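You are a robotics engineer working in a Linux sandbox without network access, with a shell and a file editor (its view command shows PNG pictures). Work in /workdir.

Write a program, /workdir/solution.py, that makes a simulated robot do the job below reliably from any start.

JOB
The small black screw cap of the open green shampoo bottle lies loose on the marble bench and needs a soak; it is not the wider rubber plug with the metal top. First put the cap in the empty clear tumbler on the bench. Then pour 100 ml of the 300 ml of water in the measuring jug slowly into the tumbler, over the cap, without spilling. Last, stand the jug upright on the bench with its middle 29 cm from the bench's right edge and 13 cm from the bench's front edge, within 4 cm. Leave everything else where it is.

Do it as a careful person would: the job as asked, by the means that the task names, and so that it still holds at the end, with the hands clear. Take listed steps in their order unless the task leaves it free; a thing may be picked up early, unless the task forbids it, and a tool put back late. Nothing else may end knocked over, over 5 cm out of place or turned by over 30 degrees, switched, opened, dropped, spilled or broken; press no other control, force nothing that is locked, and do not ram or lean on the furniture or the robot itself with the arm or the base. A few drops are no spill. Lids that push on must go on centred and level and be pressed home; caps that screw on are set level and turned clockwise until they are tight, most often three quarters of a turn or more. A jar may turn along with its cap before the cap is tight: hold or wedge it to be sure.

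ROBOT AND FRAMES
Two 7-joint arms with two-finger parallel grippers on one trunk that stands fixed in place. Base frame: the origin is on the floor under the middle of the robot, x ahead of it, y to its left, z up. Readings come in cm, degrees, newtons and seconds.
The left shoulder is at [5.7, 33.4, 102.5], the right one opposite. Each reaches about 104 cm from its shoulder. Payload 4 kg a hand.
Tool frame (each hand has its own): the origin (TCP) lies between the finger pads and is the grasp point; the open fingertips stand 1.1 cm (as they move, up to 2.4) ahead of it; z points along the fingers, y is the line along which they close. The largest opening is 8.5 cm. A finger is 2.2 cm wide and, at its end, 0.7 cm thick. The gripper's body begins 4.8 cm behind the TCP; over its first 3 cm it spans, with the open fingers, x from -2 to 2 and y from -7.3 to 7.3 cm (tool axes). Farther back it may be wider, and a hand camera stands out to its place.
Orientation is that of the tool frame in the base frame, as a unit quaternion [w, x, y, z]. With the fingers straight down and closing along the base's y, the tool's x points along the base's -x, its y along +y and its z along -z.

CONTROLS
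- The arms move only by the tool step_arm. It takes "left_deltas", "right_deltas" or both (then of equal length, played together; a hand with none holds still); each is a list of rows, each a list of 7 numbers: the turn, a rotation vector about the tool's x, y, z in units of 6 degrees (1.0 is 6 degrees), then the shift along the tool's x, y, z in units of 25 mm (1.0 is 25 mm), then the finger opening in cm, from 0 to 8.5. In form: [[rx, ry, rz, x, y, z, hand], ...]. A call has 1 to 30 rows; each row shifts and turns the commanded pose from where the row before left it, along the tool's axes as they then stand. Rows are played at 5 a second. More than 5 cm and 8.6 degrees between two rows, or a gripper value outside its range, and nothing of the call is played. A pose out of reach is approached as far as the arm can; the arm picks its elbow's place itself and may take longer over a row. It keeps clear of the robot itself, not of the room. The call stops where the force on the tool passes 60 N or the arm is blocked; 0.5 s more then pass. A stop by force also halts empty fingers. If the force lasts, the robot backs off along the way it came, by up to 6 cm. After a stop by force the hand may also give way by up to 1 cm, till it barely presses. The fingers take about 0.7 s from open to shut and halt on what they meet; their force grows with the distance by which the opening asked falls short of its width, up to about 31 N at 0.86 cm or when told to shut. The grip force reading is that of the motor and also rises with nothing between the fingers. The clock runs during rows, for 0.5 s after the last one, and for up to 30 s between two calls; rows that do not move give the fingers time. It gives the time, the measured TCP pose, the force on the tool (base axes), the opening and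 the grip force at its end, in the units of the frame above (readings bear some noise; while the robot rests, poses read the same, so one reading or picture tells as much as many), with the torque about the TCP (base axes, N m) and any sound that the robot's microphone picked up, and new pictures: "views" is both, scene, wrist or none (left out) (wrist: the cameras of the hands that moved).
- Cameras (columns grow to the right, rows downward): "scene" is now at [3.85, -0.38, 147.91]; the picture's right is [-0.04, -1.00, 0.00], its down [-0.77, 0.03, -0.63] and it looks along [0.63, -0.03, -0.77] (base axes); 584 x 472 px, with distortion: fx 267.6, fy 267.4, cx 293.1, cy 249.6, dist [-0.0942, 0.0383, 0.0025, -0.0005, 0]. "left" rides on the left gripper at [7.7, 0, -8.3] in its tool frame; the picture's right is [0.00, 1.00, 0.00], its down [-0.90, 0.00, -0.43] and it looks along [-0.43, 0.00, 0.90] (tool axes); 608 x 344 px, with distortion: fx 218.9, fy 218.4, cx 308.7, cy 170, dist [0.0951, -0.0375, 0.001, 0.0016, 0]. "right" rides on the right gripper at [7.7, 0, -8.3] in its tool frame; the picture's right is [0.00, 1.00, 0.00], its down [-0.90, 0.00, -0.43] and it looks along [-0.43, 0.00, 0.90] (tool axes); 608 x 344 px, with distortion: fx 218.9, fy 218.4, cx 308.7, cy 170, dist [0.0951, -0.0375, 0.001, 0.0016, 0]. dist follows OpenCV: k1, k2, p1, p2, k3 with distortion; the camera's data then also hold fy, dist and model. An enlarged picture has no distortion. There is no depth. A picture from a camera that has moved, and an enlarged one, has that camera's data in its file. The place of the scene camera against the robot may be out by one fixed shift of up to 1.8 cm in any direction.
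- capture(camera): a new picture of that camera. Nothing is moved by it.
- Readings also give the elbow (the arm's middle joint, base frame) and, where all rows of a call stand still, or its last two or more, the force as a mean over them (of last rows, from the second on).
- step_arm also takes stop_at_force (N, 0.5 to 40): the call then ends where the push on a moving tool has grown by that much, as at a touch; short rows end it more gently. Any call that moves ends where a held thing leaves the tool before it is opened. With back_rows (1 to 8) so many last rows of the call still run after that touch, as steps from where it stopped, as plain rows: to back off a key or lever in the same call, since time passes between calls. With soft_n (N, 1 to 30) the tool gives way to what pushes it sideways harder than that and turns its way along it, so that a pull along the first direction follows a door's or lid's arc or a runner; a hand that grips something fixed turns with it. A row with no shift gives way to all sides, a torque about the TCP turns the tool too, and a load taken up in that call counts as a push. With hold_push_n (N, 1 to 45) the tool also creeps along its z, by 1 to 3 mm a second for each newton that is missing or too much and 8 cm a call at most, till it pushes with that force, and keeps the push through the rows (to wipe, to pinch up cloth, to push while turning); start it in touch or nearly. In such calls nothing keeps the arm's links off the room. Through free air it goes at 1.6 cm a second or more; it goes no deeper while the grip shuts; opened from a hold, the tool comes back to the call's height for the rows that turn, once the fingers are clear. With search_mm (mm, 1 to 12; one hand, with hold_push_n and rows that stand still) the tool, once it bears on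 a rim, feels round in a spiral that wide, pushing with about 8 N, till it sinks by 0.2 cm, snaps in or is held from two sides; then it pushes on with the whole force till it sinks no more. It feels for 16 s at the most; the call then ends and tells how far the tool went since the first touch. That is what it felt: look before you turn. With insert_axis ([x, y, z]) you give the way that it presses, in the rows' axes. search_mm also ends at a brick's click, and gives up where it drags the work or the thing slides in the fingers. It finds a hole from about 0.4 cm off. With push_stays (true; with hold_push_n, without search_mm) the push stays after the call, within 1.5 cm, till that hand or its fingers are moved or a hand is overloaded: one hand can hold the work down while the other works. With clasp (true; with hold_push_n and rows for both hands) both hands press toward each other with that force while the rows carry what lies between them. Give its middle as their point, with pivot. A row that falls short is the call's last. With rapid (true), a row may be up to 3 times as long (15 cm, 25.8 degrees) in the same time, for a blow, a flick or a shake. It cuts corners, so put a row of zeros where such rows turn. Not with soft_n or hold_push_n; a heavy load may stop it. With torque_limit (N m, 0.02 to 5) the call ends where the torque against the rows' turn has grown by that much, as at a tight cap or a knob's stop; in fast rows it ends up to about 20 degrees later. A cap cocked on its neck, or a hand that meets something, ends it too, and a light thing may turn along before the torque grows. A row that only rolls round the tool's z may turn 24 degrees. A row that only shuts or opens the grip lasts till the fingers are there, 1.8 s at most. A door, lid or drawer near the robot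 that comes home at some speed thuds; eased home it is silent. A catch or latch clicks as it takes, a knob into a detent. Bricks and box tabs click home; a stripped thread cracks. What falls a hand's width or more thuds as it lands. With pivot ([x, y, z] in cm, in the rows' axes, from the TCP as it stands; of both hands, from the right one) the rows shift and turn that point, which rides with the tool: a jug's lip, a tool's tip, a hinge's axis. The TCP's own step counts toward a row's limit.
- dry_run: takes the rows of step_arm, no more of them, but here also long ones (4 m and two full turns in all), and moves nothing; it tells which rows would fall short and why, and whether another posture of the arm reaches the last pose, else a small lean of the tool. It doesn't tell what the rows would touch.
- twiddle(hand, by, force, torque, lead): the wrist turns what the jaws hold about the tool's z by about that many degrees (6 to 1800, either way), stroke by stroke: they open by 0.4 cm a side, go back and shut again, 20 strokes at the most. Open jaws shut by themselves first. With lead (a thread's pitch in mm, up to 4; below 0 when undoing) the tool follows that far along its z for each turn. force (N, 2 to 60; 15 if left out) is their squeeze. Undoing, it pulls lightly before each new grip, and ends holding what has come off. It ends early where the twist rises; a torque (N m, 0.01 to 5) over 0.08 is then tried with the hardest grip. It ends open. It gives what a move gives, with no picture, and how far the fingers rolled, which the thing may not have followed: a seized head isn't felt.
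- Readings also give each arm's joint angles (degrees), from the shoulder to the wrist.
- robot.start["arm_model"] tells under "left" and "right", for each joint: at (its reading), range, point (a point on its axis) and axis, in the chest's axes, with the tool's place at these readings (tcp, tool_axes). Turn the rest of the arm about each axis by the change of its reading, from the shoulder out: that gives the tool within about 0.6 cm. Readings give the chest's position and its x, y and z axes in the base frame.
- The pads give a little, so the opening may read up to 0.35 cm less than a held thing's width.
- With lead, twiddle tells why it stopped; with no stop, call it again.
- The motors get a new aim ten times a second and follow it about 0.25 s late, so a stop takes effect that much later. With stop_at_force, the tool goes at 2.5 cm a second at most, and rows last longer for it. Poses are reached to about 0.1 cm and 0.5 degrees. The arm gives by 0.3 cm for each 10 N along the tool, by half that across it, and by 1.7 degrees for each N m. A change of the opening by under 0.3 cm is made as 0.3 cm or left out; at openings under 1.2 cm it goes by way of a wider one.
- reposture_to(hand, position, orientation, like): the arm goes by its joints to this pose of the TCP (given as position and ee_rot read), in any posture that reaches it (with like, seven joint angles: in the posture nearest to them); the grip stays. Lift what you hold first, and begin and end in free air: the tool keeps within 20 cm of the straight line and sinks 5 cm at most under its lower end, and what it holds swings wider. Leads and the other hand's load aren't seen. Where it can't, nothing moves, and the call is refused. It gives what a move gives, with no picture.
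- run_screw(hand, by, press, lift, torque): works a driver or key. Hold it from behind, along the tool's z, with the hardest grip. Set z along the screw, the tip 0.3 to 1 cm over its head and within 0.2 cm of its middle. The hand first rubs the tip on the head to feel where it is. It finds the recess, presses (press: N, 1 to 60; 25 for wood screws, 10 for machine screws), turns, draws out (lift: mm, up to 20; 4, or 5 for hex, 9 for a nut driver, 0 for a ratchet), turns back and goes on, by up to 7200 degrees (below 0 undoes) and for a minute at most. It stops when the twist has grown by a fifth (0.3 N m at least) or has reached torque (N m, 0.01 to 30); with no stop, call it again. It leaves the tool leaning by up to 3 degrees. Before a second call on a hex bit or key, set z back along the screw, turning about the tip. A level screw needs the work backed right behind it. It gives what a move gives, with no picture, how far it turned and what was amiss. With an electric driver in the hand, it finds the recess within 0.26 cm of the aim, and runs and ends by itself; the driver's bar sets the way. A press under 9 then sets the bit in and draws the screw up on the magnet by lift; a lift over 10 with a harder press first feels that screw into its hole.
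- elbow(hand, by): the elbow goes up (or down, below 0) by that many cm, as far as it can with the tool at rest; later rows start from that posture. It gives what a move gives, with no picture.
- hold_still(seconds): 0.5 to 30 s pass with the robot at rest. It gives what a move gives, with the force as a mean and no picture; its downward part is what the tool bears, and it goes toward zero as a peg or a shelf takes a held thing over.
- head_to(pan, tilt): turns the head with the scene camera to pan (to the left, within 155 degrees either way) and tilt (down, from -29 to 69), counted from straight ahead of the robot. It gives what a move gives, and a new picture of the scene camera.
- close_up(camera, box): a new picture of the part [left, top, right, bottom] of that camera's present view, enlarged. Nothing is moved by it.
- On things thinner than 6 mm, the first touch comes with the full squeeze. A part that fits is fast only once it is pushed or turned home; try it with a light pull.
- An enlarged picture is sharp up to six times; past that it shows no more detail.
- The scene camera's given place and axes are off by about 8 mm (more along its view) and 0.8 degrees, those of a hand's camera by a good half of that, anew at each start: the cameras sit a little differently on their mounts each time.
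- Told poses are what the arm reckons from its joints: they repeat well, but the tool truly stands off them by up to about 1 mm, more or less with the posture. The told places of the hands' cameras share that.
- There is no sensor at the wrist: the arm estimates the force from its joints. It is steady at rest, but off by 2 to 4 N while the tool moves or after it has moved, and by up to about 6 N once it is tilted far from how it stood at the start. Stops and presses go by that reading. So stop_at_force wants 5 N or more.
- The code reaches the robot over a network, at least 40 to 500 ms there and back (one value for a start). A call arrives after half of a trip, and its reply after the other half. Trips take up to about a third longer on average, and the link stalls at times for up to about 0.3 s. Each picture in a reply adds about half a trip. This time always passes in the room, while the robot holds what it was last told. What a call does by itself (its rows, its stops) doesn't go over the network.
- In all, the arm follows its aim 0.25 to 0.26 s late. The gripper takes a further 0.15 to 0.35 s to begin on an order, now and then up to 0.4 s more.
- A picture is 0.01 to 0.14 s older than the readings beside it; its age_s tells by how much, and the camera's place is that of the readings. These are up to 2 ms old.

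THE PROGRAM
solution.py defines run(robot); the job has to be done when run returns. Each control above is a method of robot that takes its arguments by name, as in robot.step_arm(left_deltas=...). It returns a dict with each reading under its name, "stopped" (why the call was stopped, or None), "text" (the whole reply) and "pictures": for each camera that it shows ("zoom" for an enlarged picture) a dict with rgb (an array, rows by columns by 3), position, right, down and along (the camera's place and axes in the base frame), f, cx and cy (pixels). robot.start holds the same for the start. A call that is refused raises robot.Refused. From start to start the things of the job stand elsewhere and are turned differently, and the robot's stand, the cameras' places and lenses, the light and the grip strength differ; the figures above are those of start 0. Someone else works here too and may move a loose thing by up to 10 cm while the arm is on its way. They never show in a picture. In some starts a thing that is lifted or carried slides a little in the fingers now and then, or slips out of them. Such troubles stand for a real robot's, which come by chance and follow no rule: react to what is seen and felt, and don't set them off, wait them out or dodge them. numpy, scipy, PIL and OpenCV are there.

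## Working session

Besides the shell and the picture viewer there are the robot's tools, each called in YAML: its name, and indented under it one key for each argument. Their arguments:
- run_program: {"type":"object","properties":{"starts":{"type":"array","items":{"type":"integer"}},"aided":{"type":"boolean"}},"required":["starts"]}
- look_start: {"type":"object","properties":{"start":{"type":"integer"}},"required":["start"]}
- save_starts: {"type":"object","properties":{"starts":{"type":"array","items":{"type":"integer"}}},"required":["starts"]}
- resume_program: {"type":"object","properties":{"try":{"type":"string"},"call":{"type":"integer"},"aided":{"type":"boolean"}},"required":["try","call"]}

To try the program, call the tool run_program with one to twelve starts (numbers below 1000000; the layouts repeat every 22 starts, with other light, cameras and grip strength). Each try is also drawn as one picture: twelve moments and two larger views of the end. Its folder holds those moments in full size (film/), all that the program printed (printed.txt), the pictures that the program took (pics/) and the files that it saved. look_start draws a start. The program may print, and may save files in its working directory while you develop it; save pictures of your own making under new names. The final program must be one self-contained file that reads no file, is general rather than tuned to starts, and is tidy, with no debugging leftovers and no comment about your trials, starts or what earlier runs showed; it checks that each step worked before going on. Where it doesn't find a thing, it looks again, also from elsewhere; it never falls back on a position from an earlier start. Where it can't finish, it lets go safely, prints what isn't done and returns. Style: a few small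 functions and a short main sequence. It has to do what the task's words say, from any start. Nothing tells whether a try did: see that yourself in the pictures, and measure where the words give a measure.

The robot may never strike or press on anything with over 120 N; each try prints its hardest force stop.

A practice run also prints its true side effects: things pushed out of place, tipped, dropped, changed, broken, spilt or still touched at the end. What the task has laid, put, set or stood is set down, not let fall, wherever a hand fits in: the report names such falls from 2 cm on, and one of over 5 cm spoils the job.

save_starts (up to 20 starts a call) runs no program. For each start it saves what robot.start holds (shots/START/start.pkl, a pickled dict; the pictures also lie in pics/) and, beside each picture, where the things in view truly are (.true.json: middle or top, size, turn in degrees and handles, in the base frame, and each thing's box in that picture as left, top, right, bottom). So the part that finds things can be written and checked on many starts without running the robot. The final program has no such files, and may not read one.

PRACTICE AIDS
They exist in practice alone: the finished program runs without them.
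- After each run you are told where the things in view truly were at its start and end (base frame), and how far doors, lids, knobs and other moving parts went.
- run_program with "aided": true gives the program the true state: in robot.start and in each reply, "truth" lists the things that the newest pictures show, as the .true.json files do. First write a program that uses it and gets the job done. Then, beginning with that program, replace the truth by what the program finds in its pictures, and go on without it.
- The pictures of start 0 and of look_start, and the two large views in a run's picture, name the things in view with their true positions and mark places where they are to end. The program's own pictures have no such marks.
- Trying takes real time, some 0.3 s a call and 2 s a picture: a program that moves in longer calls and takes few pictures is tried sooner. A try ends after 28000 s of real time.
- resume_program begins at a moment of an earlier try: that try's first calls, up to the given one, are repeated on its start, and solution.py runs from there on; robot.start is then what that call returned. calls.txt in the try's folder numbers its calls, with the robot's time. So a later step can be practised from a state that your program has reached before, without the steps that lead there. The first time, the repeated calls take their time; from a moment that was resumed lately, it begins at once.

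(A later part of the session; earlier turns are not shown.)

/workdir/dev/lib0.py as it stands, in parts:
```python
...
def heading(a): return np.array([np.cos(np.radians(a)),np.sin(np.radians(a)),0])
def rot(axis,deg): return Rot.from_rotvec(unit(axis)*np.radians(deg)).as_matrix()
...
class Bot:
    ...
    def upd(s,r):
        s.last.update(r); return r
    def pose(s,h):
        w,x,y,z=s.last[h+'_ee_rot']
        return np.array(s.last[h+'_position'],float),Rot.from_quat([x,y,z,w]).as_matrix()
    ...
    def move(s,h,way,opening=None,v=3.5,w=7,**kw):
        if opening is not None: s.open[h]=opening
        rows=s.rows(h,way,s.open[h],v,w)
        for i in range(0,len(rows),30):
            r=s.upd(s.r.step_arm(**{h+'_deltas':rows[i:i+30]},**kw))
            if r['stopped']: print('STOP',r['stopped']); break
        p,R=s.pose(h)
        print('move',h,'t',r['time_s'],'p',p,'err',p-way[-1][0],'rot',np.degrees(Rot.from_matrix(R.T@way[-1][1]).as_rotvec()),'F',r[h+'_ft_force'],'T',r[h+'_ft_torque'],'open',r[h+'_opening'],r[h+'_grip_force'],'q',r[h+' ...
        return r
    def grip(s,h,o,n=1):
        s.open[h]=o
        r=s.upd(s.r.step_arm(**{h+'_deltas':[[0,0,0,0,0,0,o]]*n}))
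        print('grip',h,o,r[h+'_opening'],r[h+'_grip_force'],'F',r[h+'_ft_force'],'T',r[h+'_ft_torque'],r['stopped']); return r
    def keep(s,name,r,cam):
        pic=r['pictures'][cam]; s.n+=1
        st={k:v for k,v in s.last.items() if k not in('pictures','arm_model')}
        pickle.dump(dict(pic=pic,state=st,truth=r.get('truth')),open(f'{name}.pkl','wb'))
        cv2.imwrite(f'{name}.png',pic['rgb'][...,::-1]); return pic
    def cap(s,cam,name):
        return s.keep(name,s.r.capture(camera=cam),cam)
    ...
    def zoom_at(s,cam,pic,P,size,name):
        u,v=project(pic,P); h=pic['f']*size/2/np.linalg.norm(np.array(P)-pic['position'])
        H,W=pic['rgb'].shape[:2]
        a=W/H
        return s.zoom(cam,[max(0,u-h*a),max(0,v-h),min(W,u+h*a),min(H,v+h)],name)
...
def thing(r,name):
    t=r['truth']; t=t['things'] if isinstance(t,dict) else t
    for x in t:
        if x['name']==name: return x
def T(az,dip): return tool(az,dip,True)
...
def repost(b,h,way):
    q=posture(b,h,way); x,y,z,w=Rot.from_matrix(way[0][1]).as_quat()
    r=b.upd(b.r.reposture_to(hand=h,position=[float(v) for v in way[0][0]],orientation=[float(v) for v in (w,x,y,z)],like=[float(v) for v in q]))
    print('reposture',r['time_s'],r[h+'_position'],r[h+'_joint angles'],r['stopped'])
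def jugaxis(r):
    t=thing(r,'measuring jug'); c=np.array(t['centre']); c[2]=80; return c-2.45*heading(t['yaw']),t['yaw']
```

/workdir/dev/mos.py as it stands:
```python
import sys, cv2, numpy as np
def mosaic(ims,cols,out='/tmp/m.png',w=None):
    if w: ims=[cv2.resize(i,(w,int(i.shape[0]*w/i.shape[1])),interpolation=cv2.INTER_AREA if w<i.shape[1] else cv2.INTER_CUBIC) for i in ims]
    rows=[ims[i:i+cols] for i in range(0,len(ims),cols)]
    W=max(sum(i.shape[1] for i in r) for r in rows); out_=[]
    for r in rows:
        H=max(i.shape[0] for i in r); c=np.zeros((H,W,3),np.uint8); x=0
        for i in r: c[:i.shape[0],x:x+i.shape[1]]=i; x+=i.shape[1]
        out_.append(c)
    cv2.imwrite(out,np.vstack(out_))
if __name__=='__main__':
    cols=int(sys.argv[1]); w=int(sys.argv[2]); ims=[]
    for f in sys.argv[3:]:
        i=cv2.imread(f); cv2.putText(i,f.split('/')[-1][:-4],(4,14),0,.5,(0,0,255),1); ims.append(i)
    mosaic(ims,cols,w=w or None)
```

run_program:
  starts: [9]
  aided: true

```text
start 9: the program ran to its end; ended at 122 s after 63 calls; force stops 0; side effects: none; picture: runs/008_start9/film.png
truly, at the start (base frame, cm): lid middle [77.0, 34.0, 80.8], turned -90.0 degrees; tumbler middle [75.9, 21.1, 84.6], turned 4.0 degrees; measuring jug middle [82.6, -3.6, 87.3], turned 152.0 degrees; front strip top [77.8, 7.2, 80.0], turned -90.0 degrees
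truly, at the end (base frame, cm): lid middle [77.0, 34.0, 80.8], turned -90.0 degrees; tumbler middle [75.9, 21.1, 84.6], turned 4.0 degrees; measuring jug middle [81.6, -2.8, 87.3], turned 153.0 degrees; front strip top [77.8, 7.2, 80.0], turned -90.0 degrees; nail brush middle [99.5, 3.0, 81.7], turned -96.0 degrees; basin plug middle [99.0, 11.5, 81.3], turned -90.0 degrees; empty soap box flap middle [93.5, -19.2, 80.4], turned to 62.0 degrees (shut 0.0, open 88.0); toilet cloth middle [97.3, 20.9, 81.2], its own corners [[92.6, 26.6, 80.3], [92.1, 25.7, 80.8], [90.5, 24.9, 81.0], [92.4, 26.6, 82.0]], 28% lying open; empty soap box middle [93.7, -22.5, 80.8], turned -87.0 degrees; glass cloth middle [104.5, -9.7, 81.1], its own corners [[98.4, -3.6, 80.3], [98.0, -4.7, 80.8], [96.6, -5.6, 81.1], [98.7, -3.5, 81.8]], 28% lying open; shower cap box flap middle [100.7, -18.8, 80.8], turned to 0.0 degrees (shut 0.0, open 88.0); sponge middle [108.0, 4.5, 81.6]; shower cap box middle [100.5, -21.5, 80.8], turned -94.0 degrees; shampoo miniature middle [77.7, 39.1, 82.7], turned -170.0 degrees; soap box flap middle [108.2, -18.9, 80.8], turned to 0.0 degrees (shut 0.0, open 88.0); soap wrapper middle [103.4, -27.0, 80.7], its own corners [[100.5, -24.5, 80.0], [100.4, -29.3, 80.0], [106.4, -29.5, 80.0], [106.5, -24.6, 80.0]], 70% lying open
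truly, parts that move: empty soap box flap turns from 0 (shut) to 88 (open) degrees: 62 at the start, 62 to 62 on the way, 62 at the end; shower cap box flap turns from 0 (shut) to 88 (open) degrees: 0 at the start, 0 to 0 on the way, 0 at the end; soap box flap turns from 0 (shut) to 88 (open) degrees: 0 at the start, 0 to 0 on the way, 0 at the end
: 0, 'foot_top_z': [82.9, 97.6], 'handles': [[74.8, 0.7, 91.6]]}
move left t 92.3 p [75.15  0.48 91.47] err [ 0.05 -0.03  0.12] rot [-0.24 -0.12  0.38] F [-0.3, 0.4, -5.1] T [0.05, 0.23, 0.08] open 1.16 38.3 q [6.5, 52.7, -38.3, 69.6, -130.3, -35.4, 150.8]
grip left 4 3.99 0.0 F [-0.4, 1.2, 0.2] T [-0.29, -0.13, -0.03] None
move left t 96.7 p [71.59  2.42 97.08] err [0.04 0.02 0.09] rot [ 0.04 -0.14 -0.15] F [-0.3, 2.0, -0.3] T [-0.36, -0.27, -0.12] open 3.99 0.0 q [2.7, 44.8, -41.3, 75.6, -133.9, -37.5, 152.5]
{'name': 'measuring jug', 'centre': [81.7, -2.8, 87.3], 'size': [16.6, 11.5, 14.5], 'yaw': 153.0, 'tilt': 0, 'foot_top_z': [80.0, 94.5], 'handles': [[74.9, 0.6, 88.5]]}
move left t 99.0 p [73.52  1.33 98.6 ] err [-0.28  0.11 -0.29] rot [ 0.27 -2.7  -0.1 ] F [-1.1, -1.1, 1.4] T [0.12, -0.14, 0.13] open 3.99 0.0 q [19.7, 64.7, -46.7, 16.1, -136.7, -91.0, 175.5]
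move left t 102.0 p [74.84  0.69 92.06] err [-0.04  0.02  0.06] rot [-0.25 -0.44 -0.2 ] F [-0.5, -0.4, 1.3] T [0.02, -0.09, 0.09] open 3.99 0.1 q [22.0, 76.2, -105.2, 10.2, -76.2, -95.8, 175.1]
grip left 0 1.19 39.1 F [-0.1, -0.1, 1.2] T [-0.06, -0.01, 0.1] None
{'name': 'measuring jug', 'centre': [81.7, -2.8, 87.3], 'size': [16.6, 11.5, 14.5], 'yaw': 153.0, 'tilt': 0, 'foot_top_z': [80.0, 94.5], 'handles': [[74.9, 0.6, 88.5]]}
move left t 105.0 p [74.84  0.72 92.05] err [-0.04  0.05 -2.95] rot [-0.15 -0.47 -0.08] F [0.1, 0.0, 1.3] T [-0.06, 0.02, 0.09] open 1.19 38.6 q [22.0, 76.2, -105.2, 10.2, -76.3, -95.8, 175.1]
{'name': 'measuring jug', 'centre': [81.7, -2.8, 87.3], 'size': [16.6, 11.5, 14.5], 'yaw': 153.0, 'tilt': 0, 'foot_top_z': [80.0, 94.5], 'handles': [[74.9, 0.6, 88.5]]}
[0.08, -0.25, 1.25] [-0.11, 0.07, 0.11] {'name': 'measuring jug', 'centre': [81.7, -2.8, 87.3], 'size': [16.6, 11.5, 14.5], 'yaw': 153.0, 'tilt': 0, 'foot_top_z': [80.0, 94.5], 'handles': [[74.9, 0.6, 88.5]]}
move left t 118.1 p [74.85  0.65 92.07] err [-0.03 -0.02 -0.03] rot [-0.01 -0.27  0.29] F [0.3, -1.6, 0.2] T [-0.02, -0.16, 0.0] open 1.19 39.3 q [22.9, 76.0, -105.1, 8.0, -76.2, -95.6, 175.9]
grip left 4 4.03 0.0 F [0.4, -0.9, 1.3] T [0.07, 0.09, 0.0] None
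move left t 121.1 p [74.73  0.73 92.05] err [ 0.93 -0.49 -6.84] rot [-0.01 -0.27  0.29] F [0.4, -1.0, 1.2] T [0.09, 0.09, 0.0] open 4.03 0.0 q [21.9, 76.2, -105.2, 10.2, -76.4, -96.0, 174.7]
{'name': 'measuring jug', 'centre': [81.6, -2.8, 87.3], 'size': [16.6, 11.5, 14.5], 'yaw': 153.0, 'tilt': 0, 'foot_top_z': [80.0, 94.5], 'handles': [[74.9, 0.6, 88.5]]}
```

```bash
cd /workdir/runs/008_start9; sed "s/'name': 'measuring jug', //; s/'size': [^]]*\], //; s/ q \[.*//; s/ rot \[[^]]*\]//" printed.txt | head -42; python3 ../../dev/mos.py 3 500 pre5.png lift5.png s5.png pre30.png lift30.png s30.png pre55.png lift55.png s55.png
```

```text
move right t 5.1 p [ 39.98 -45.02 115.11] err [-0.02 -0.02  0.11] F [2.0, 0.1, 0.4] T [0.2, 0.12, 0.16] open 8.51 0.2
posture [  24.27   34.03    2.21  113.8  -172.95   53.12  175.  ] margin 0.0 elbow 113.76293900595041 err 14.876964875199084 end [  27.53   74.73  -17.9     2.   -159.8  -106.82  175.  ]
reposture 16.0 [70.37, 2.92, 108.02] [33.1, 34.4, 14.8, 114.2, -170.2, 54.1, 166.6] None
move left t 18.1 p [70.47  2.86 90.13] err [ 0.08 -0.03  0.09] F [-2.5, 1.1, -0.6] T [-0.16, -0.19, 0.0] open 3.99 0.1
move left t 20.3 p [76.49 -0.43 89.39] err [-0.06 -0.05 -0.04] F [-2.2, 2.2, 0.5] T [-0.27, -0.02, -0.28] open 3.99 0.1
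grip left 0 1.12 38.6 F [-2.4, 2.0, 0.9] T [-0.29, -0.05, -0.27] None
{'centre': [82.5, -3.6, 87.3], 'yaw': 152.0, 'tilt': 0, 'foot_top_z': [80.0, 94.5], 'handles': [[75.8, -0.1, 88.5]]}
move left t 24.3 p [76.59 -0.33 92.47] err [0.04 0.05 0.04] F [-3.0, 1.4, -4.8] T [-0.1, 0.16, -0.06] open 1.12 38.7
{'centre': [82.1, -3.3, 88.8], 'yaw': 152.0, 'tilt': 12, 'foot_top_z': [80.0, 97.6], 'handles': [[75.8, 0.0, 91.6]]}
[-2.26, 1.27, -3.87] [0.06, 0.27, -0.06] {'centre': [82.1, -3.3, 88.8], 'yaw': 152.0, 'tilt': 12, 'foot_top_z': [79.9, 97.6], 'handles': [[75.8, 0.0, 91.5]]}
move left t 38.2 p [76.61 -0.38 89.98] err [0.06 0.   0.45] F [-4.5, 2.5, 2.1] T [-0.49, -0.46, -0.03] open 1.12 38.3
grip left 4 4.03 0.0 F [-2.2, 1.5, -0.5] T [-0.29, -0.08, -0.06] None
move left t 42.4 p [70.37  2.88 89.88] err [-0.02 -0.01 -0.16] F [-3.8, 1.7, 0.8] T [-0.27, -0.06, 0.06] open 4.03 0.0
{'centre': [82.3, -3.4, 87.3], 'yaw': 152.0, 'tilt': 0, 'foot_top_z': [80.0, 94.5], 'handles': [[75.6, 0.1, 88.5]]}
move left t 44.4 p [70.6   2.84 93.16] err [ 0.02  0.01 -0.09] F [-3.4, 1.3, 0.3] T [-0.22, -0.22, 0.09] open 4.03 0.0
move left t 46.5 p [75.94 -0.01 89.72] err [ 0.01  0.   -0.03] F [-2.0, 1.1, -0.1] T [-0.31, -0.22, -0.03] open 4.03 0.1
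grip left 0 1.16 38.9 F [-3.0, 0.8, -0.2] T [-0.33, -0.25, 0.05] None
{'centre': [82.3, -3.4, 87.3], 'yaw': 153.0, 'tilt': 0, 'foot_top_z': [80.0, 94.5], 'handles': [[75.6, 0.1, 88.5]]}
move left t 50.6 p [75.95  0.04 92.78] err [0.02 0.05 0.03] F [-3.0, 1.1, -3.3] T [-0.08, 0.0, 0.05] open 1.16 39.0
{'centre': [81.5, -2.9, 87.9], 'yaw': 152.0, 'tilt': 1, 'foot_top_z': [80.5, 95.2], 'handles': [[74.8, 0.6, 89.2]]}
[-2.48, 1.15, -5.33] [-0.16, 0.01, -0.06] {'centre': [81.5, -2.9, 87.9], 'yaw': 152.0, 'tilt': 1, 'foot_top_z': [80.5, 95.2], 'handles': [[74.8, 0.6, 89.2]]}
move left t 64.6 p [76.02  0.01 92.07] err [0.09 0.02 2.22] F [-9.6, 6.2, 18.0] T [-0.24, -0.15, -0.05] open 1.16 38.9
grip left 4 3.99 0.0 F [-1.4, 1.0, 0.6] T [-0.29, -0.1, -0.1] None
move left t 69.2 p [70.53  2.73 91.21] err [-0.05 -0.1  -2.04] F [-1.8, 1.4, -0.4] T [-0.31, -0.34, -0.1] open 3.99 0.0
{'centre': [81.7, -3.0, 87.3], 'yaw': 152.0, 'tilt': 0, 'foot_top_z': [80.0, 94.5], 'handles': [[75.0, 0.5, 88.5]]}
move left t 71.7 p [71.52  2.42 97.05] err [-0.03  0.02  0.06] F [-0.9, -0.1, -0.1] T [-0.15, -0.15, 0.08] open 3.99 0.0
move left t 73.8 p [75.18  0.45 91.28] err [ 0.08 -0.06  0.03] F [-1.5, -1.1, 0.2] T [-0.08, -0.18, 0.15] open 3.99 0.1
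grip left 0 1.16 38.8 F [-1.2, -1.5, 0.5] T [-0.04, -0.08, 0.19] None
{'centre': [81.7, -3.0, 87.3], 'yaw': 152.0, 'tilt': 0, 'foot_top_z': [80.0, 94.5], 'handles': [[75.0, 0.5, 88.5]]}
move left t 77.6 p [75.03  0.6  94.29] err [-0.07  0.09  0.04] F [-0.3, -1.1, -6.2] T [0.01, 0.16, -0.12] open 1.16 38.8
{'centre': [81.5, -2.8, 90.3], 'yaw': 153.0, 'tilt': 0, 'foot_top_z': [83.0, 97.6], 'handles': [[74.8, 0.7, 91.6]]}
[-0.38, -1.06, -6.13] [0.02, 0.15, -0.11] {'centre': [81.5, -2.8, 90.3], 'yaw': 153.0, 'tilt': 0, 'foot_top_z': [82.9, 97.6], 'handles': [[74.8, 0.7, 91.6]]}
move left t 92.3 p [75.15  0.48 91.47] err [ 0.05 -0.03  0.12] F [-0.3, 0.4, -5.1] T [0.05, 0.23, 0.08] open 1.16 38.3
grip left 4 3.99 0.0 F [-0.4, 1.2, 0.2] T [-0.29, -0.13, -0.03] None
move left t 96.7 p [71.59  2.42 97.08] err [0.04 0.02 0.09] F [-0.3, 2.0, -0.3] T [-0.36, -0.27, -0.12] open 3.99 0.0
{'centre': [81.7, -2.8, 87.3], 'yaw': 153.0, 'tilt': 0, 'foot_top_z': [80.0, 94.5], 'handles': [[74.9, 0.6, 88.5]]}
move left t 99.0 p [73.52  1.33 98.6 ] err [-0.28  0.11 -0.29] F [-1.1, -1.1, 1.4] T [0.12, -0.14, 0.13] open 3.99 0.0
move left t 102.0 p [74.84  0.69 92.06] err [-0.04  0.02  0.06] F [-0.5, -0.4, 1.3] T [0.02, -0.09, 0.09] open 3.99 0.1
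grip left 0 1.19 39.1 F [-0.1, -0.1, 1.2] T [-0.06, -0.01, 0.1] None
{'centre': [81.7, -2.8, 87.3], 'yaw': 153.0, 'tilt': 0, 'foot_top_z': [80.0, 94.5], 'handles': [[74.9, 0.6, 88.5]]}
move left t 105.0 p [74.84  0.72 92.05] err [-0.04  0.05 -2.95] F [0.1, 0.0, 1.3] T [-0.06, 0.02, 0.09] open 1.19 38.6
{'centre': [81.7, -2.8, 87.3], 'yaw': 153.0, 'tilt': 0, 'foot_top_z': [80.0, 94.5], 'handles': [[74.9, 0.6, 88.5]]}
```

View /tmp/m.png

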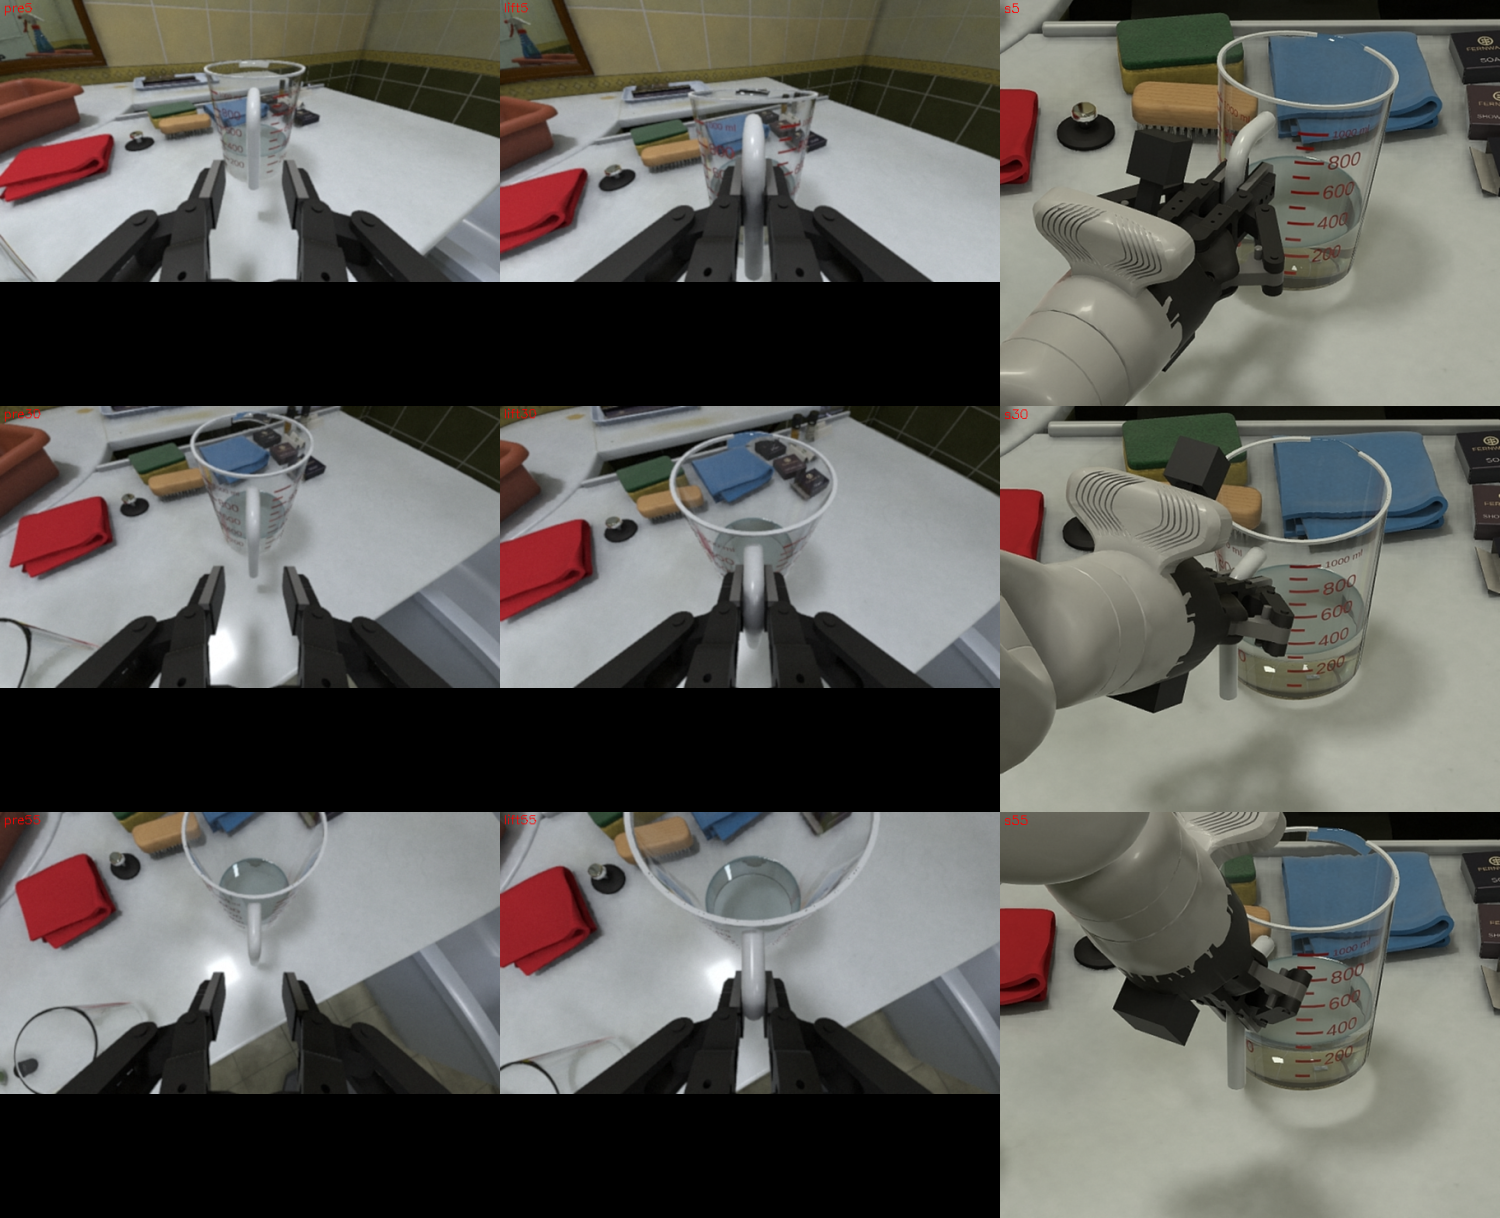

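```bash
cd /workdir; cat > solution.py <<'EOF'
import sys; sys.path.insert(0,'/workdir/dev')
from lib0 import *
def J(r):
    t=thing(r,'measuring jug'); return {k:v for k,v in t.items() if k not in('name','size')}
def run(robot):
    b=Bot(robot); st=robot.start
    jug,yaw=jugaxis(st); tum=np.array(thing(st,'tumbler')['centre']); tum[2]=80
    b.upd(robot.head_to(pan=5,tilt=42))
    h='right'; s=-1
    R=T(yaw+90*s,5); g=jug+heading(yaw)*10.1+[0,0,11.0]+R[:,2]*0.0
    pre=g-R[:,2]*8
    repost(b,h,[(pre+[0,0,15],R),(pre,R),(g,R),(g+[0,0,10],R),([70,30,104],rot(heading(30),70)@T(30,5))])
    b.move(h,[(pre,R)],opening=3.6); b.cap(h,'pre')
    b.move(h,[(g,R)],v=1.5);  b.cap(h,'at');print(J(robot.capture(camera='scene')))
    r=b.grip(h,0); print(J(robot.capture(camera='scene')))
    for k in range(3):
        for z in (1,2,3,5):
            b.move(h,[(g+[0,0,z],R)],v=.6); r=robot.capture(camera='scene');print(J(r))
        b.cap(h,f'lift{k}'); b.zoom_at('scene',r['pictures']['scene'],g,25,f's{k}')
        r=robot.hold_still(seconds=5); print(r[h+'_mean force'],r[h+'_ft_torque'],J(robot.capture(camera='scene')))
        b.move(h,[(g+[0,0,.1],R)],v=.6,stop_at_force=10)
        b.grip(h,3.6,3); r=robot.capture(camera='scene');print(J(r)); jug,yaw=jugaxis(r)
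        R=T(yaw+90*s-[15,0,0][k],5); g=jug+heading(yaw)*10.1+[0,0,11.0]
        b.move(h,[(g,R)],v=1.5); b.grip(h,0); print(J(robot.capture(camera='scene')))
EOF
```

```text
(no output)
```

run_program:
  starts: [9]
  aided: true

```text
start 9: the program ran to its end; ended at 88 s after 63 calls; force stops 0; side effects: jug is still touched; picture: runs/009_start9/film.png
truly, at the start (base frame, cm): lid middle [77.0, 34.0, 80.8], turned -90.0 degrees; tumbler middle [75.9, 21.1, 84.6], turned 4.0 degrees; measuring jug middle [82.6, -3.6, 87.3], turned 152.0 degrees; front strip top [77.8, 7.2, 80.0], turned -90.0 degrees
truly, at the end (base frame, cm): lid middle [77.0, 34.0, 80.8], turned -90.0 degrees; tumbler middle [75.9, 21.1, 84.6], turned 4.0 degrees; measuring jug middle [82.1, -3.1, 87.6], turned 151.0 degrees; front strip top [77.8, 7.2, 80.0], turned -90.0 degrees; nail brush middle [99.5, 3.0, 81.7], turned -96.0 degrees; basin plug middle [99.0, 11.5, 81.3], turned -90.0 degrees; empty soap box middle [93.7, -22.5, 80.8], turned -87.0 degrees; toilet cloth middle [97.3, 20.9, 81.2], its own corners [[92.6, 26.6, 80.3], [92.1, 25.7, 80.8], [90.5, 24.9, 81.0], [92.4, 26.6, 82.0]], 28% lying open; glass cloth middle [104.5, -9.7, 81.1], its own corners [[98.4, -3.6, 80.3], [98.0, -4.7, 80.8], [96.6, -5.6, 81.1], [98.7, -3.5, 81.8]], 28% lying open; sponge middle [108.0, 4.5, 81.6]; shower cap box middle [100.5, -21.5, 80.8], turned -94.0 degrees; soap box flap middle [108.2, -18.9, 80.8], turned to 0.0 degrees (shut 0.0, open 88.0); shampoo miniature middle [77.7, 39.1, 82.7], turned -170.0 degrees; soap wrapper middle [103.4, -27.0, 80.7], its own corners [[100.5, -24.5, 80.0], [100.4, -29.3, 80.0], [106.4, -29.5, 80.0], [106.5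, -24.6, 80.0]], 70% lying open; soap box middle [108.5, -21.5, 80.8], turned -84.0 degrees; bath gel miniature middle [109.0, -28.0, 82.7], turned -90.0 degrees
truly, parts that move: empty soap box flap turns from 0 (shut) to 88 (open) degrees: 62 at the start, 62 to 62 on the way, 62 at the end; shower cap box flap turns from 0 (shut) to 88 (open) degrees: 0 at the start, 0 to 0 on the way, 0 at the end; soap box flap turns from 0 (shut) to 88 (open) degrees: 0 at the start, 0 to 0 on the way, 0 at the end
62.7 p [75.57  0.51 91.05] err [ 0.03 -0.03  0.05] rot [ 0.1  -0.11 -0.07] F [-1.5, 0.1, 4.1] T [-0.44, 0.29, 0.12] open 3.6 0.0 q [-2.4, 66.3, -17.3, 84.1, 65.3, -56.2, -19.5]
grip right 0 1.29 39.0 F [2.1, 0.4, 3.1] T [-0.09, 0.41, 0.35] None
{'centre': [82.0, -3.2, 87.6], 'yaw': 149.0, 'tilt': 0, 'foot_top_z': [80.2, 94.9], 'handles': [[75.5, 0.7, 88.9]]}
move right t 67.2 p [75.58  0.45 91.96] err [ 0.04 -0.09 -0.04] rot [ 0.13 -0.15  0.51] F [2.7, -2.2, -2.1] T [0.07, 0.63, 0.61] open 1.29 38.5 q [-2.5, 65.2, -17.3, 84.5, 65.3, -55.8, -19.6]
{'centre': [82.1, -3.4, 88.7], 'yaw': 149.0, 'tilt': 1, 'foot_top_z': [81.3, 96.2], 'handles': [[75.6, 0.5, 89.8]]}
move right t 68.8 p [75.47  0.58 92.99] err [-0.07  0.04 -0.01] rot [0.27 0.08 0.56] F [2.6, -1.5, -2.1] T [0.03, 0.53, 0.5] open 1.29 38.7 q [-2.5, 63.8, -17.5, 85.0, 65.4, -55.1, -20.2]
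{'centre': [82.0, -3.2, 89.8], 'yaw': 149.0, 'tilt': 1, 'foot_top_z': [82.3, 97.2], 'handles': [[75.5, 0.7, 90.9]]}
move right t 70.3 p [75.57  0.5  93.93] err [ 0.03 -0.04 -0.07] rot [ 0.06  0.11 -0.19] F [0.7, 1.2, -1.2] T [-0.2, 0.48, -0.12] open 1.29 38.6 q [-2.7, 62.8, -17.7, 85.1, 66.0, -54.6, -22.1]
{'centre': [82.1, -3.3, 90.6], 'yaw': 149.0, 'tilt': 0, 'foot_top_z': [83.3, 97.9], 'handles': [[75.6, 0.6, 91.8]]}
move right t 72.2 p [75.57  0.53 96.05] err [ 0.03 -0.01  0.05] rot [-0.48 -0.02  0.09] F [0.5, -1.0, -1.6] T [0.01, 0.48, 0.09] open 1.29 39.3 q [-2.9, 60.7, -18.0, 85.0, 67.4, -53.9, -24.5]
{'centre': [82.1, -3.2, 92.7], 'yaw': 150.0, 'tilt': 1, 'foot_top_z': [85.4, 100.1], 'handles': [[75.6, 0.6, 93.9]]}
[0.53, -1.02, -1.73] [0.01, 0.47, 0.08] {'centre': [82.1, -3.2, 92.7], 'yaw': 150.0, 'tilt': 1, 'foot_top_z': [85.3, 100.1], 'handles': [[75.6, 0.6, 93.9]]}
move right t 82.3 p [75.54  0.59 91.03] err [-0.    0.05 -0.07] rot [ 0.02  0.04 -0.15] F [2.6, -1.1, -1.7] T [0.06, 0.51, 0.81] open 1.29 39.1 q [-2.6, 66.3, -17.7, 84.1, 65.5, -55.8, -19.5]
grip right 3.6 3.6 0.0 F [1.2, -0.3, 3.5] T [-0.27, -0.17, 0.44] None
{'centre': [82.1, -3.3, 87.3], 'yaw': 151.0, 'tilt': 0, 'foot_top_z': [80.0, 94.5], 'handles': [[75.5, 0.4, 88.5]]}
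move right t 85.5 p [75.45  0.44 90.9 ] err [ 0.04  0.03 -0.1 ] rot [ 0.1   0.01 -0.13] F [0.8, -0.5, 2.7] T [-0.41, 0.37, 0.3] open 3.6 0.1 q [-3.0, 66.9, -17.3, 82.3, 69.1, -56.5, -22.2]
grip right 0 1.29 38.7 F [0.2, -0.2, 2.5] T [-0.13, 0.46, -0.04] None
{'centre': [82.1, -3.1, 87.6], 'yaw': 151.0, 'tilt': 0, 'foot_top_z': [80.3, 94.9], 'handles': [[75.4, 0.5, 88.9]]}
```

```bash
cd /workdir/runs/009_start9; sed "s/ q \[.*//; s/ err \[[^]]*\]//; s/ rot \[[^]]*\]//" printed.txt | head -52; python3 ../../dev/mos.py 3 500 pre.png at.png lift0.png s0.png s1.png s2.png
```

```text
posture [ -6.28  45.76  -7.88  90.63  76.6  -63.83 -40.6 ] margin 48.65401058828833 elbow 119.54677664564909 err 5.283261803623494e-06 end [ 35.56  61.5  -29.14  71.73 -20.63 -47.05 -29.88]
reposture 12.3 [72.11, -7.03, 106.69] [-5.9, 45.7, -7.3, 90.8, 76.2, -64.1, -40.4] None
move right t 14.2 p [72.08 -7.09 91.71] F [2.4, -1.0, 2.5] T [-0.31, 0.17, 0.54] open 3.63 0.0
move right t 16.5 p [75.78  0.06 90.9 ] F [1.3, -0.3, 4.3] T [-0.43, 0.11, 0.37] open 3.63 0.0
{'centre': [82.6, -3.5, 87.3], 'yaw': 151.0, 'tilt': 0, 'foot_top_z': [80.0, 94.5], 'handles': [[76.0, 0.2, 88.5]]}
grip right 0 1.29 38.6 F [0.4, 0.3, 3.7] T [-0.08, 0.38, 0.06] None
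{'centre': [82.5, -3.4, 87.6], 'yaw': 151.0, 'tilt': 0, 'foot_top_z': [80.3, 94.9], 'handles': [[75.9, 0.3, 88.9]]}
move right t 22.0 p [75.89 -0.04 91.9 ] F [2.0, -0.3, -3.0] T [0.01, 0.45, 0.42] open 1.29 39.1
{'centre': [82.7, -3.5, 88.7], 'yaw': 151.0, 'tilt': 2, 'foot_top_z': [81.2, 96.3], 'handles': [[76.0, 0.2, 89.8]]}
move right t 23.5 p [75.8  -0.03 93.02] F [0.0, 1.3, -3.2] T [0.07, 0.48, 0.06] open 1.29 38.5
{'centre': [82.5, -3.5, 89.7], 'yaw': 151.0, 'tilt': 0, 'foot_top_z': [82.4, 97.0], 'handles': [[75.9, 0.2, 90.9]]}
move right t 24.9 p [75.91 -0.   94.02] F [3.4, -1.6, -2.6] T [-0.04, 0.52, 0.51] open 1.29 39.0
{'centre': [82.6, -3.4, 90.6], 'yaw': 151.0, 'tilt': 1, 'foot_top_z': [83.3, 98.0], 'handles': [[75.9, 0.3, 91.8]]}
move right t 26.8 p [75.79  0.08 96.  ] F [1.7, 0.0, -1.7] T [-0.06, 0.39, 0.18] open 1.29 39.0
{'centre': [82.5, -3.4, 92.7], 'yaw': 151.0, 'tilt': 1, 'foot_top_z': [85.3, 100.0], 'handles': [[75.9, 0.3, 93.8]]}
[2.33, -0.01, -1.87] [-0.02, 0.43, 0.32] {'centre': [82.5, -3.4, 92.6], 'yaw': 151.0, 'tilt': 1, 'foot_top_z': [85.3, 100.0], 'handles': [[75.9, 0.3, 93.8]]}
move right t 36.8 p [75.83 -0.06 91.  ] F [0.3, 0.1, -0.7] T [-0.3, 0.73, 0.36] open 1.29 39.2
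grip right 3.6 3.6 0.1 F [-0.4, -0.7, 3.0] T [-0.1, 0.22, 0.2] None
{'centre': [82.6, -3.5, 87.3], 'yaw': 153.0, 'tilt': 0, 'foot_top_z': [80.0, 94.5], 'handles': [[75.9, 0.0, 88.5]]}
move right t 40.0 p [75.8  -0.09 90.97] F [1.2, -0.6, 2.6] T [-0.13, 0.24, 0.26] open 3.6 0.0
grip right 0 1.29 38.4 F [2.1, 1.1, 3.8] T [-0.36, 0.62, 0.22] None
{'centre': [82.5, -3.4, 87.6], 'yaw': 154.0, 'tilt': 2, 'foot_top_z': [80.0, 95.1], 'handles': [[75.8, 0.0, 88.9]]}
move right t 44.5 p [75.8  -0.01 91.95] F [1.9, -1.6, -3.0] T [0.1, 0.29, 0.4] open 1.29 38.9
{'centre': [82.6, -3.3, 88.6], 'yaw': 154.0, 'tilt': 3, 'foot_top_z': [81.0, 96.2], 'handles': [[75.8, 0.0, 89.8]]}
move right t 46.0 p [75.79 -0.09 93.04] F [3.9, 0.8, -1.5] T [0.04, 0.7, 0.31] open 1.29 39.0
{'centre': [82.6, -3.5, 89.8], 'yaw': 153.0, 'tilt': 3, 'foot_top_z': [82.1, 97.4], 'handles': [[75.8, -0.1, 90.9]]}
move right t 47.5 p [75.79  0.02 94.03] F [1.8, -1.2, -2.4] T [0.12, 0.53, 0.26] open 1.29 38.9
{'centre': [82.5, -3.4, 90.6], 'yaw': 153.0, 'tilt': 3, 'foot_top_z': [83.0, 98.1], 'handles': [[75.8, 0.0, 91.8]]}
move right t 49.4 p [75.75 -0.02 95.89] F [1.5, -0.9, 0.0] T [-0.3, 0.88, 0.28] open 1.29 39.0
{'centre': [82.5, -3.4, 92.5], 'yaw': 153.0, 'tilt': 3, 'foot_top_z': [85.0, 100.1], 'handles': [[75.7, 0.0, 93.8]]}
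[1.64, -1.32, 0.02] [-0.27, 0.96, 0.29] {'centre': [82.5, -3.5, 92.5], 'yaw': 153.0, 'tilt': 3, 'foot_top_z': [84.9, 100.1], 'handles': [[75.7, 0.0, 93.8]]}
move right t 59.2 p [75.74 -0.05 91.07] F [2.3, -1.7, -1.6] T [0.04, 0.8, 0.59] open 1.29 38.3
grip right 3.6 3.6 0.1 F [2.5, 0.8, 3.4] T [-0.27, 0.3, 0.26] None
{'centre': [82.1, -3.4, 87.3], 'yaw': 149.0, 'tilt': 0, 'foot_top_z': [80.0, 94.5], 'handles': [[75.6, 0.5, 88.5]]}
move right t 62.7 p [75.57  0.51 91.05] F [-1.5, 0.1, 4.1] T [-0.44, 0.29, 0.12] open 3.6 0.0
grip right 0 1.29 39.0 F [2.1, 0.4, 3.1] T [-0.09, 0.41, 0.35] None
{'centre': [82.0, -3.2, 87.6], 'yaw': 149.0, 'tilt': 0, 'foot_top_z': [80.2, 94.9], 'handles': [[75.5, 0.7, 88.9]]}
move right t 67.2 p [75.58  0.45 91.96] F [2.7, -2.2, -2.1] T [0.07, 0.63, 0.61] open 1.29 38.5
{'centre': [82.1, -3.4, 88.7], 'yaw': 149.0, 'tilt': 1, 'foot_top_z': [81.3, 96.2], 'handles': [[75.6, 0.5, 89.8]]}
move right t 68.8 p [75.47  0.58 92.99] F [2.6, -1.5, -2.1] T [0.03, 0.53, 0.5] open 1.29 38.7
{'centre': [82.0, -3.2, 89.8], 'yaw': 149.0, 'tilt': 1, 'foot_top_z': [82.3, 97.2], 'handles': [[75.5, 0.7, 90.9]]}
move right t 70.3 p [75.57  0.5  93.93] F [0.7, 1.2, -1.2] T [-0.2, 0.48, -0.12] open 1.29 38.6
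{'centre': [82.1, -3.3, 90.6], 'yaw': 149.0, 'tilt': 0, 'foot_top_z': [83.3, 97.9], 'handles': [[75.6, 0.6, 91.8]]}
move right t 72.2 p [75.57  0.53 96.05] F [0.5, -1.0, -1.6] T [0.01, 0.48, 0.09] open 1.29 39.3
{'centre': [82.1, -3.2, 92.7], 'yaw': 150.0, 'tilt': 1, 'foot_top_z': [85.4, 100.1], 'handles': [[75.6, 0.6, 93.9]]}
[0.53, -1.02, -1.73] [0.01, 0.47, 0.08] {'centre': [82.1, -3.2, 92.7], 'yaw': 150.0, 'tilt': 1, 'foot_top_z': [85.3, 100.1], 'handles': [[75.6, 0.6, 93.9]]}
move right t 82.3 p [75.54  0.59 91.03] F [2.6, -1.1, -1.7] T [0.06, 0.51, 0.81] open 1.29 39.1
grip right 3.6 3.6 0.0 F [1.2, -0.3, 3.5] T [-0.27, -0.17, 0.44] None
{'centre': [82.1, -3.3, 87.3], 'yaw': 151.0, 'tilt': 0, 'foot_top_z': [80.0, 94.5], 'handles': [[75.5, 0.4, 88.5]]}
move right t 85.5 p [75.45  0.44 90.9 ] F [0.8, -0.5, 2.7] T [-0.41, 0.37, 0.3] open 3.6 0.1
grip right 0 1.29 38.7 F [0.2, -0.2, 2.5] T [-0.13, 0.46, -0.04] None
{'centre': [82.1, -3.1, 87.6], 'yaw': 151.0, 'tilt': 0, 'foot_top_z': [80.3, 94.9], 'handles': [[75.4, 0.5, 88.9]]}
```

View /tmp/m.png

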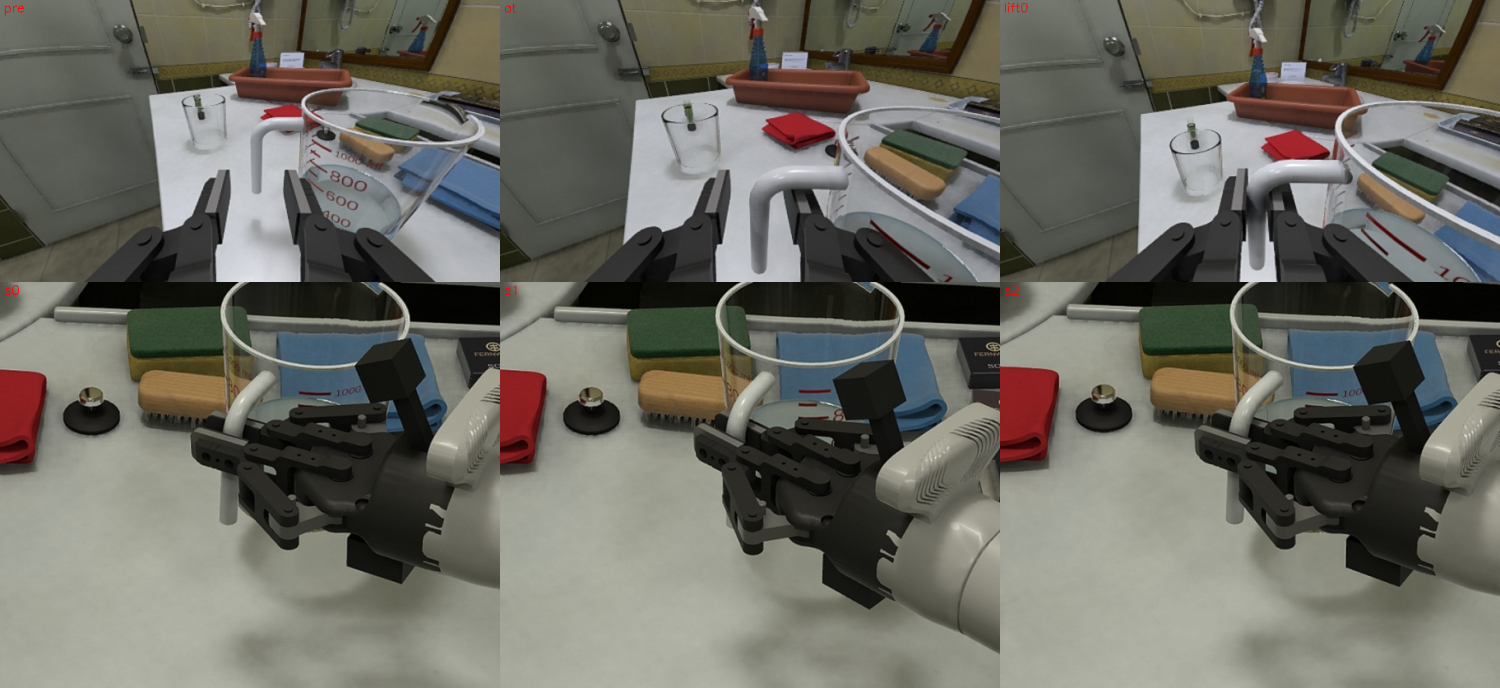

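```bash
cd /workdir; cat > /tmp/v.py <<'EOF'
import numpy as np
z=np.arange(0.3,14.5,.02)[:,None]+.01; r=4.5+(z-.3)/14.2*1.05; u=np.linspace(-1,1,801)[None]
x=u*r; dv=2*r*np.sqrt(1-u*u)*r*(2/800)*.02
for t in range(54,80,2):
    a=np.radians(t); print(t, round(dv[(z-14.5)*np.cos(a)-(x-5.55)*np.sin(a)<0].sum(),1),end='; ')
EOF
python3 /tmp/v.py
cat > solution.py <<'EOF'
import sys; sys.path.insert(0,'/workdir/dev')
from lib0 import *
def J(r,n='measuring jug'):
    t=thing(r,n); return t and {k:v for k,v in t.items() if k not in('name','size','handles')}
def run(robot):
    b=Bot(robot); st=robot.start
    jug,yaw=jugaxis(st); tum=np.array(thing(st,'tumbler')['centre']); tum[2]=80; lid=np.array(thing(st,'lid')['centre']); lid[2]=80
    b.upd(robot.head_to(pan=5,tilt=42))
    b.move('right',[([40,-35,115],b.pose('right')[1])])
    R=T(-15,70)
    repost(b,'left',[(lid+[0,0,18],R),(lid+[0,0,3],R),(tum+[0,0,15],R),(tum+[0,0,8],R)])
    g=lid+[0,0,1.5]-R[:,2]*1.8
    b.move('left',[(g+[0,0,5],R),(g,R)],opening=3.6,v=2); b.grip('left',0)
    b.move('left',[(g+[0,0,14],R),(tum+[0,0,15],R),(tum+[0,0,8.3],R)],v=2); b.grip('left',2.6,3)
    b.move('left',[(tum+[0,0,16],R),(tum+[-10,12,18],T(-30,45)),(tum+[-14,14,13],T(-45,5))],v=2)
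    h='right'; s=-1
    R=T(yaw+90*s,5); g=jug+heading(yaw)*10.1+[0,0,10.4]
    pre=g-R[:,2]*8
    A=60
    def pour(t,lift=0):
        M=rot(heading(A),t); sp=heading(A-90)
        return tum+[0,0,12.2+lift]-sp*1.0+M@(-sp*15.95+[0,0,-4.1]), M@T(A,5)
    repost(b,h,[(pre+[0,0,15],R),(pre,R),(g,R),(g+[0,0,10],R),pour(70)])
    b.move(h,[(pre,R)],opening=3.6)
    b.move(h,[(g,R)],v=1.5)
    r=b.grip(h,0); print(J(robot.capture(camera='scene')))
    b.move(h,[(g+[0,0,12],R)],v=.8)
    b.move(h,[pour(0,14)],v=1.2,w=3)
    b.move(h,[pour(20,10),pour(40,4),pour(54)],v=1.2,w=3)
    r=robot.capture(camera='scene'); ps=r['pictures']['scene']; print(J(r),J(r,'tumbler'))
    pl=b.cap('left','l'); b.cap('right','r')
    for k,t in enumerate([56,58,60,61,62,63,64,65,66,67,68,69,70,70]):
        b.move(h,[pour(t)],w=.5)
        b.zoom_at('left',pl,tum+[0,0,7],18,f'a{k:02d}')
        r=robot.hold_still(seconds=2); print(r[h+'_mean force'],r[h+'_ft_torque'],r.get('sound'),[k for k in r if k not in st])
        b.zoom_at('left',pl,tum+[0,0,4.5],12,f'b{k:02d}');b.zoom_at('scene',ps,tum+[0,0,8],24,f's{k:02d}')
        r=robot.capture(camera='scene'); print(t,J(r),J(r,'tumbler'),J(r,'lid'))
    b.move(h,[pour(54),pour(40,4),pour(20,10),pour(0,14)],v=1.2,w=3)
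    b.move(h,[(g+[0,0,12],R)],v=1.2,w=3)
    b.move(h,[(g,R)],v=.8,stop_at_force=10); b.grip(h,3.6,3); b.move(h,[(pre,R)],v=1.5)
    b.zoom_at('left',pl,tum+[0,0,4.5],12,'end'); pr=b.cap(h,'rend'); b.zoom_at(h,pr,jug+[0,0,5],14,'jugend')
EOF
```

```text
54 491.6; 56 450.0; 58 407.6; 60 365.5; 62 324.5; 64 285.0; 66 247.0; 68 210.8; 70 176.6; 72 144.4; 74 114.4; 76 86.8; 78 61.8; 
```

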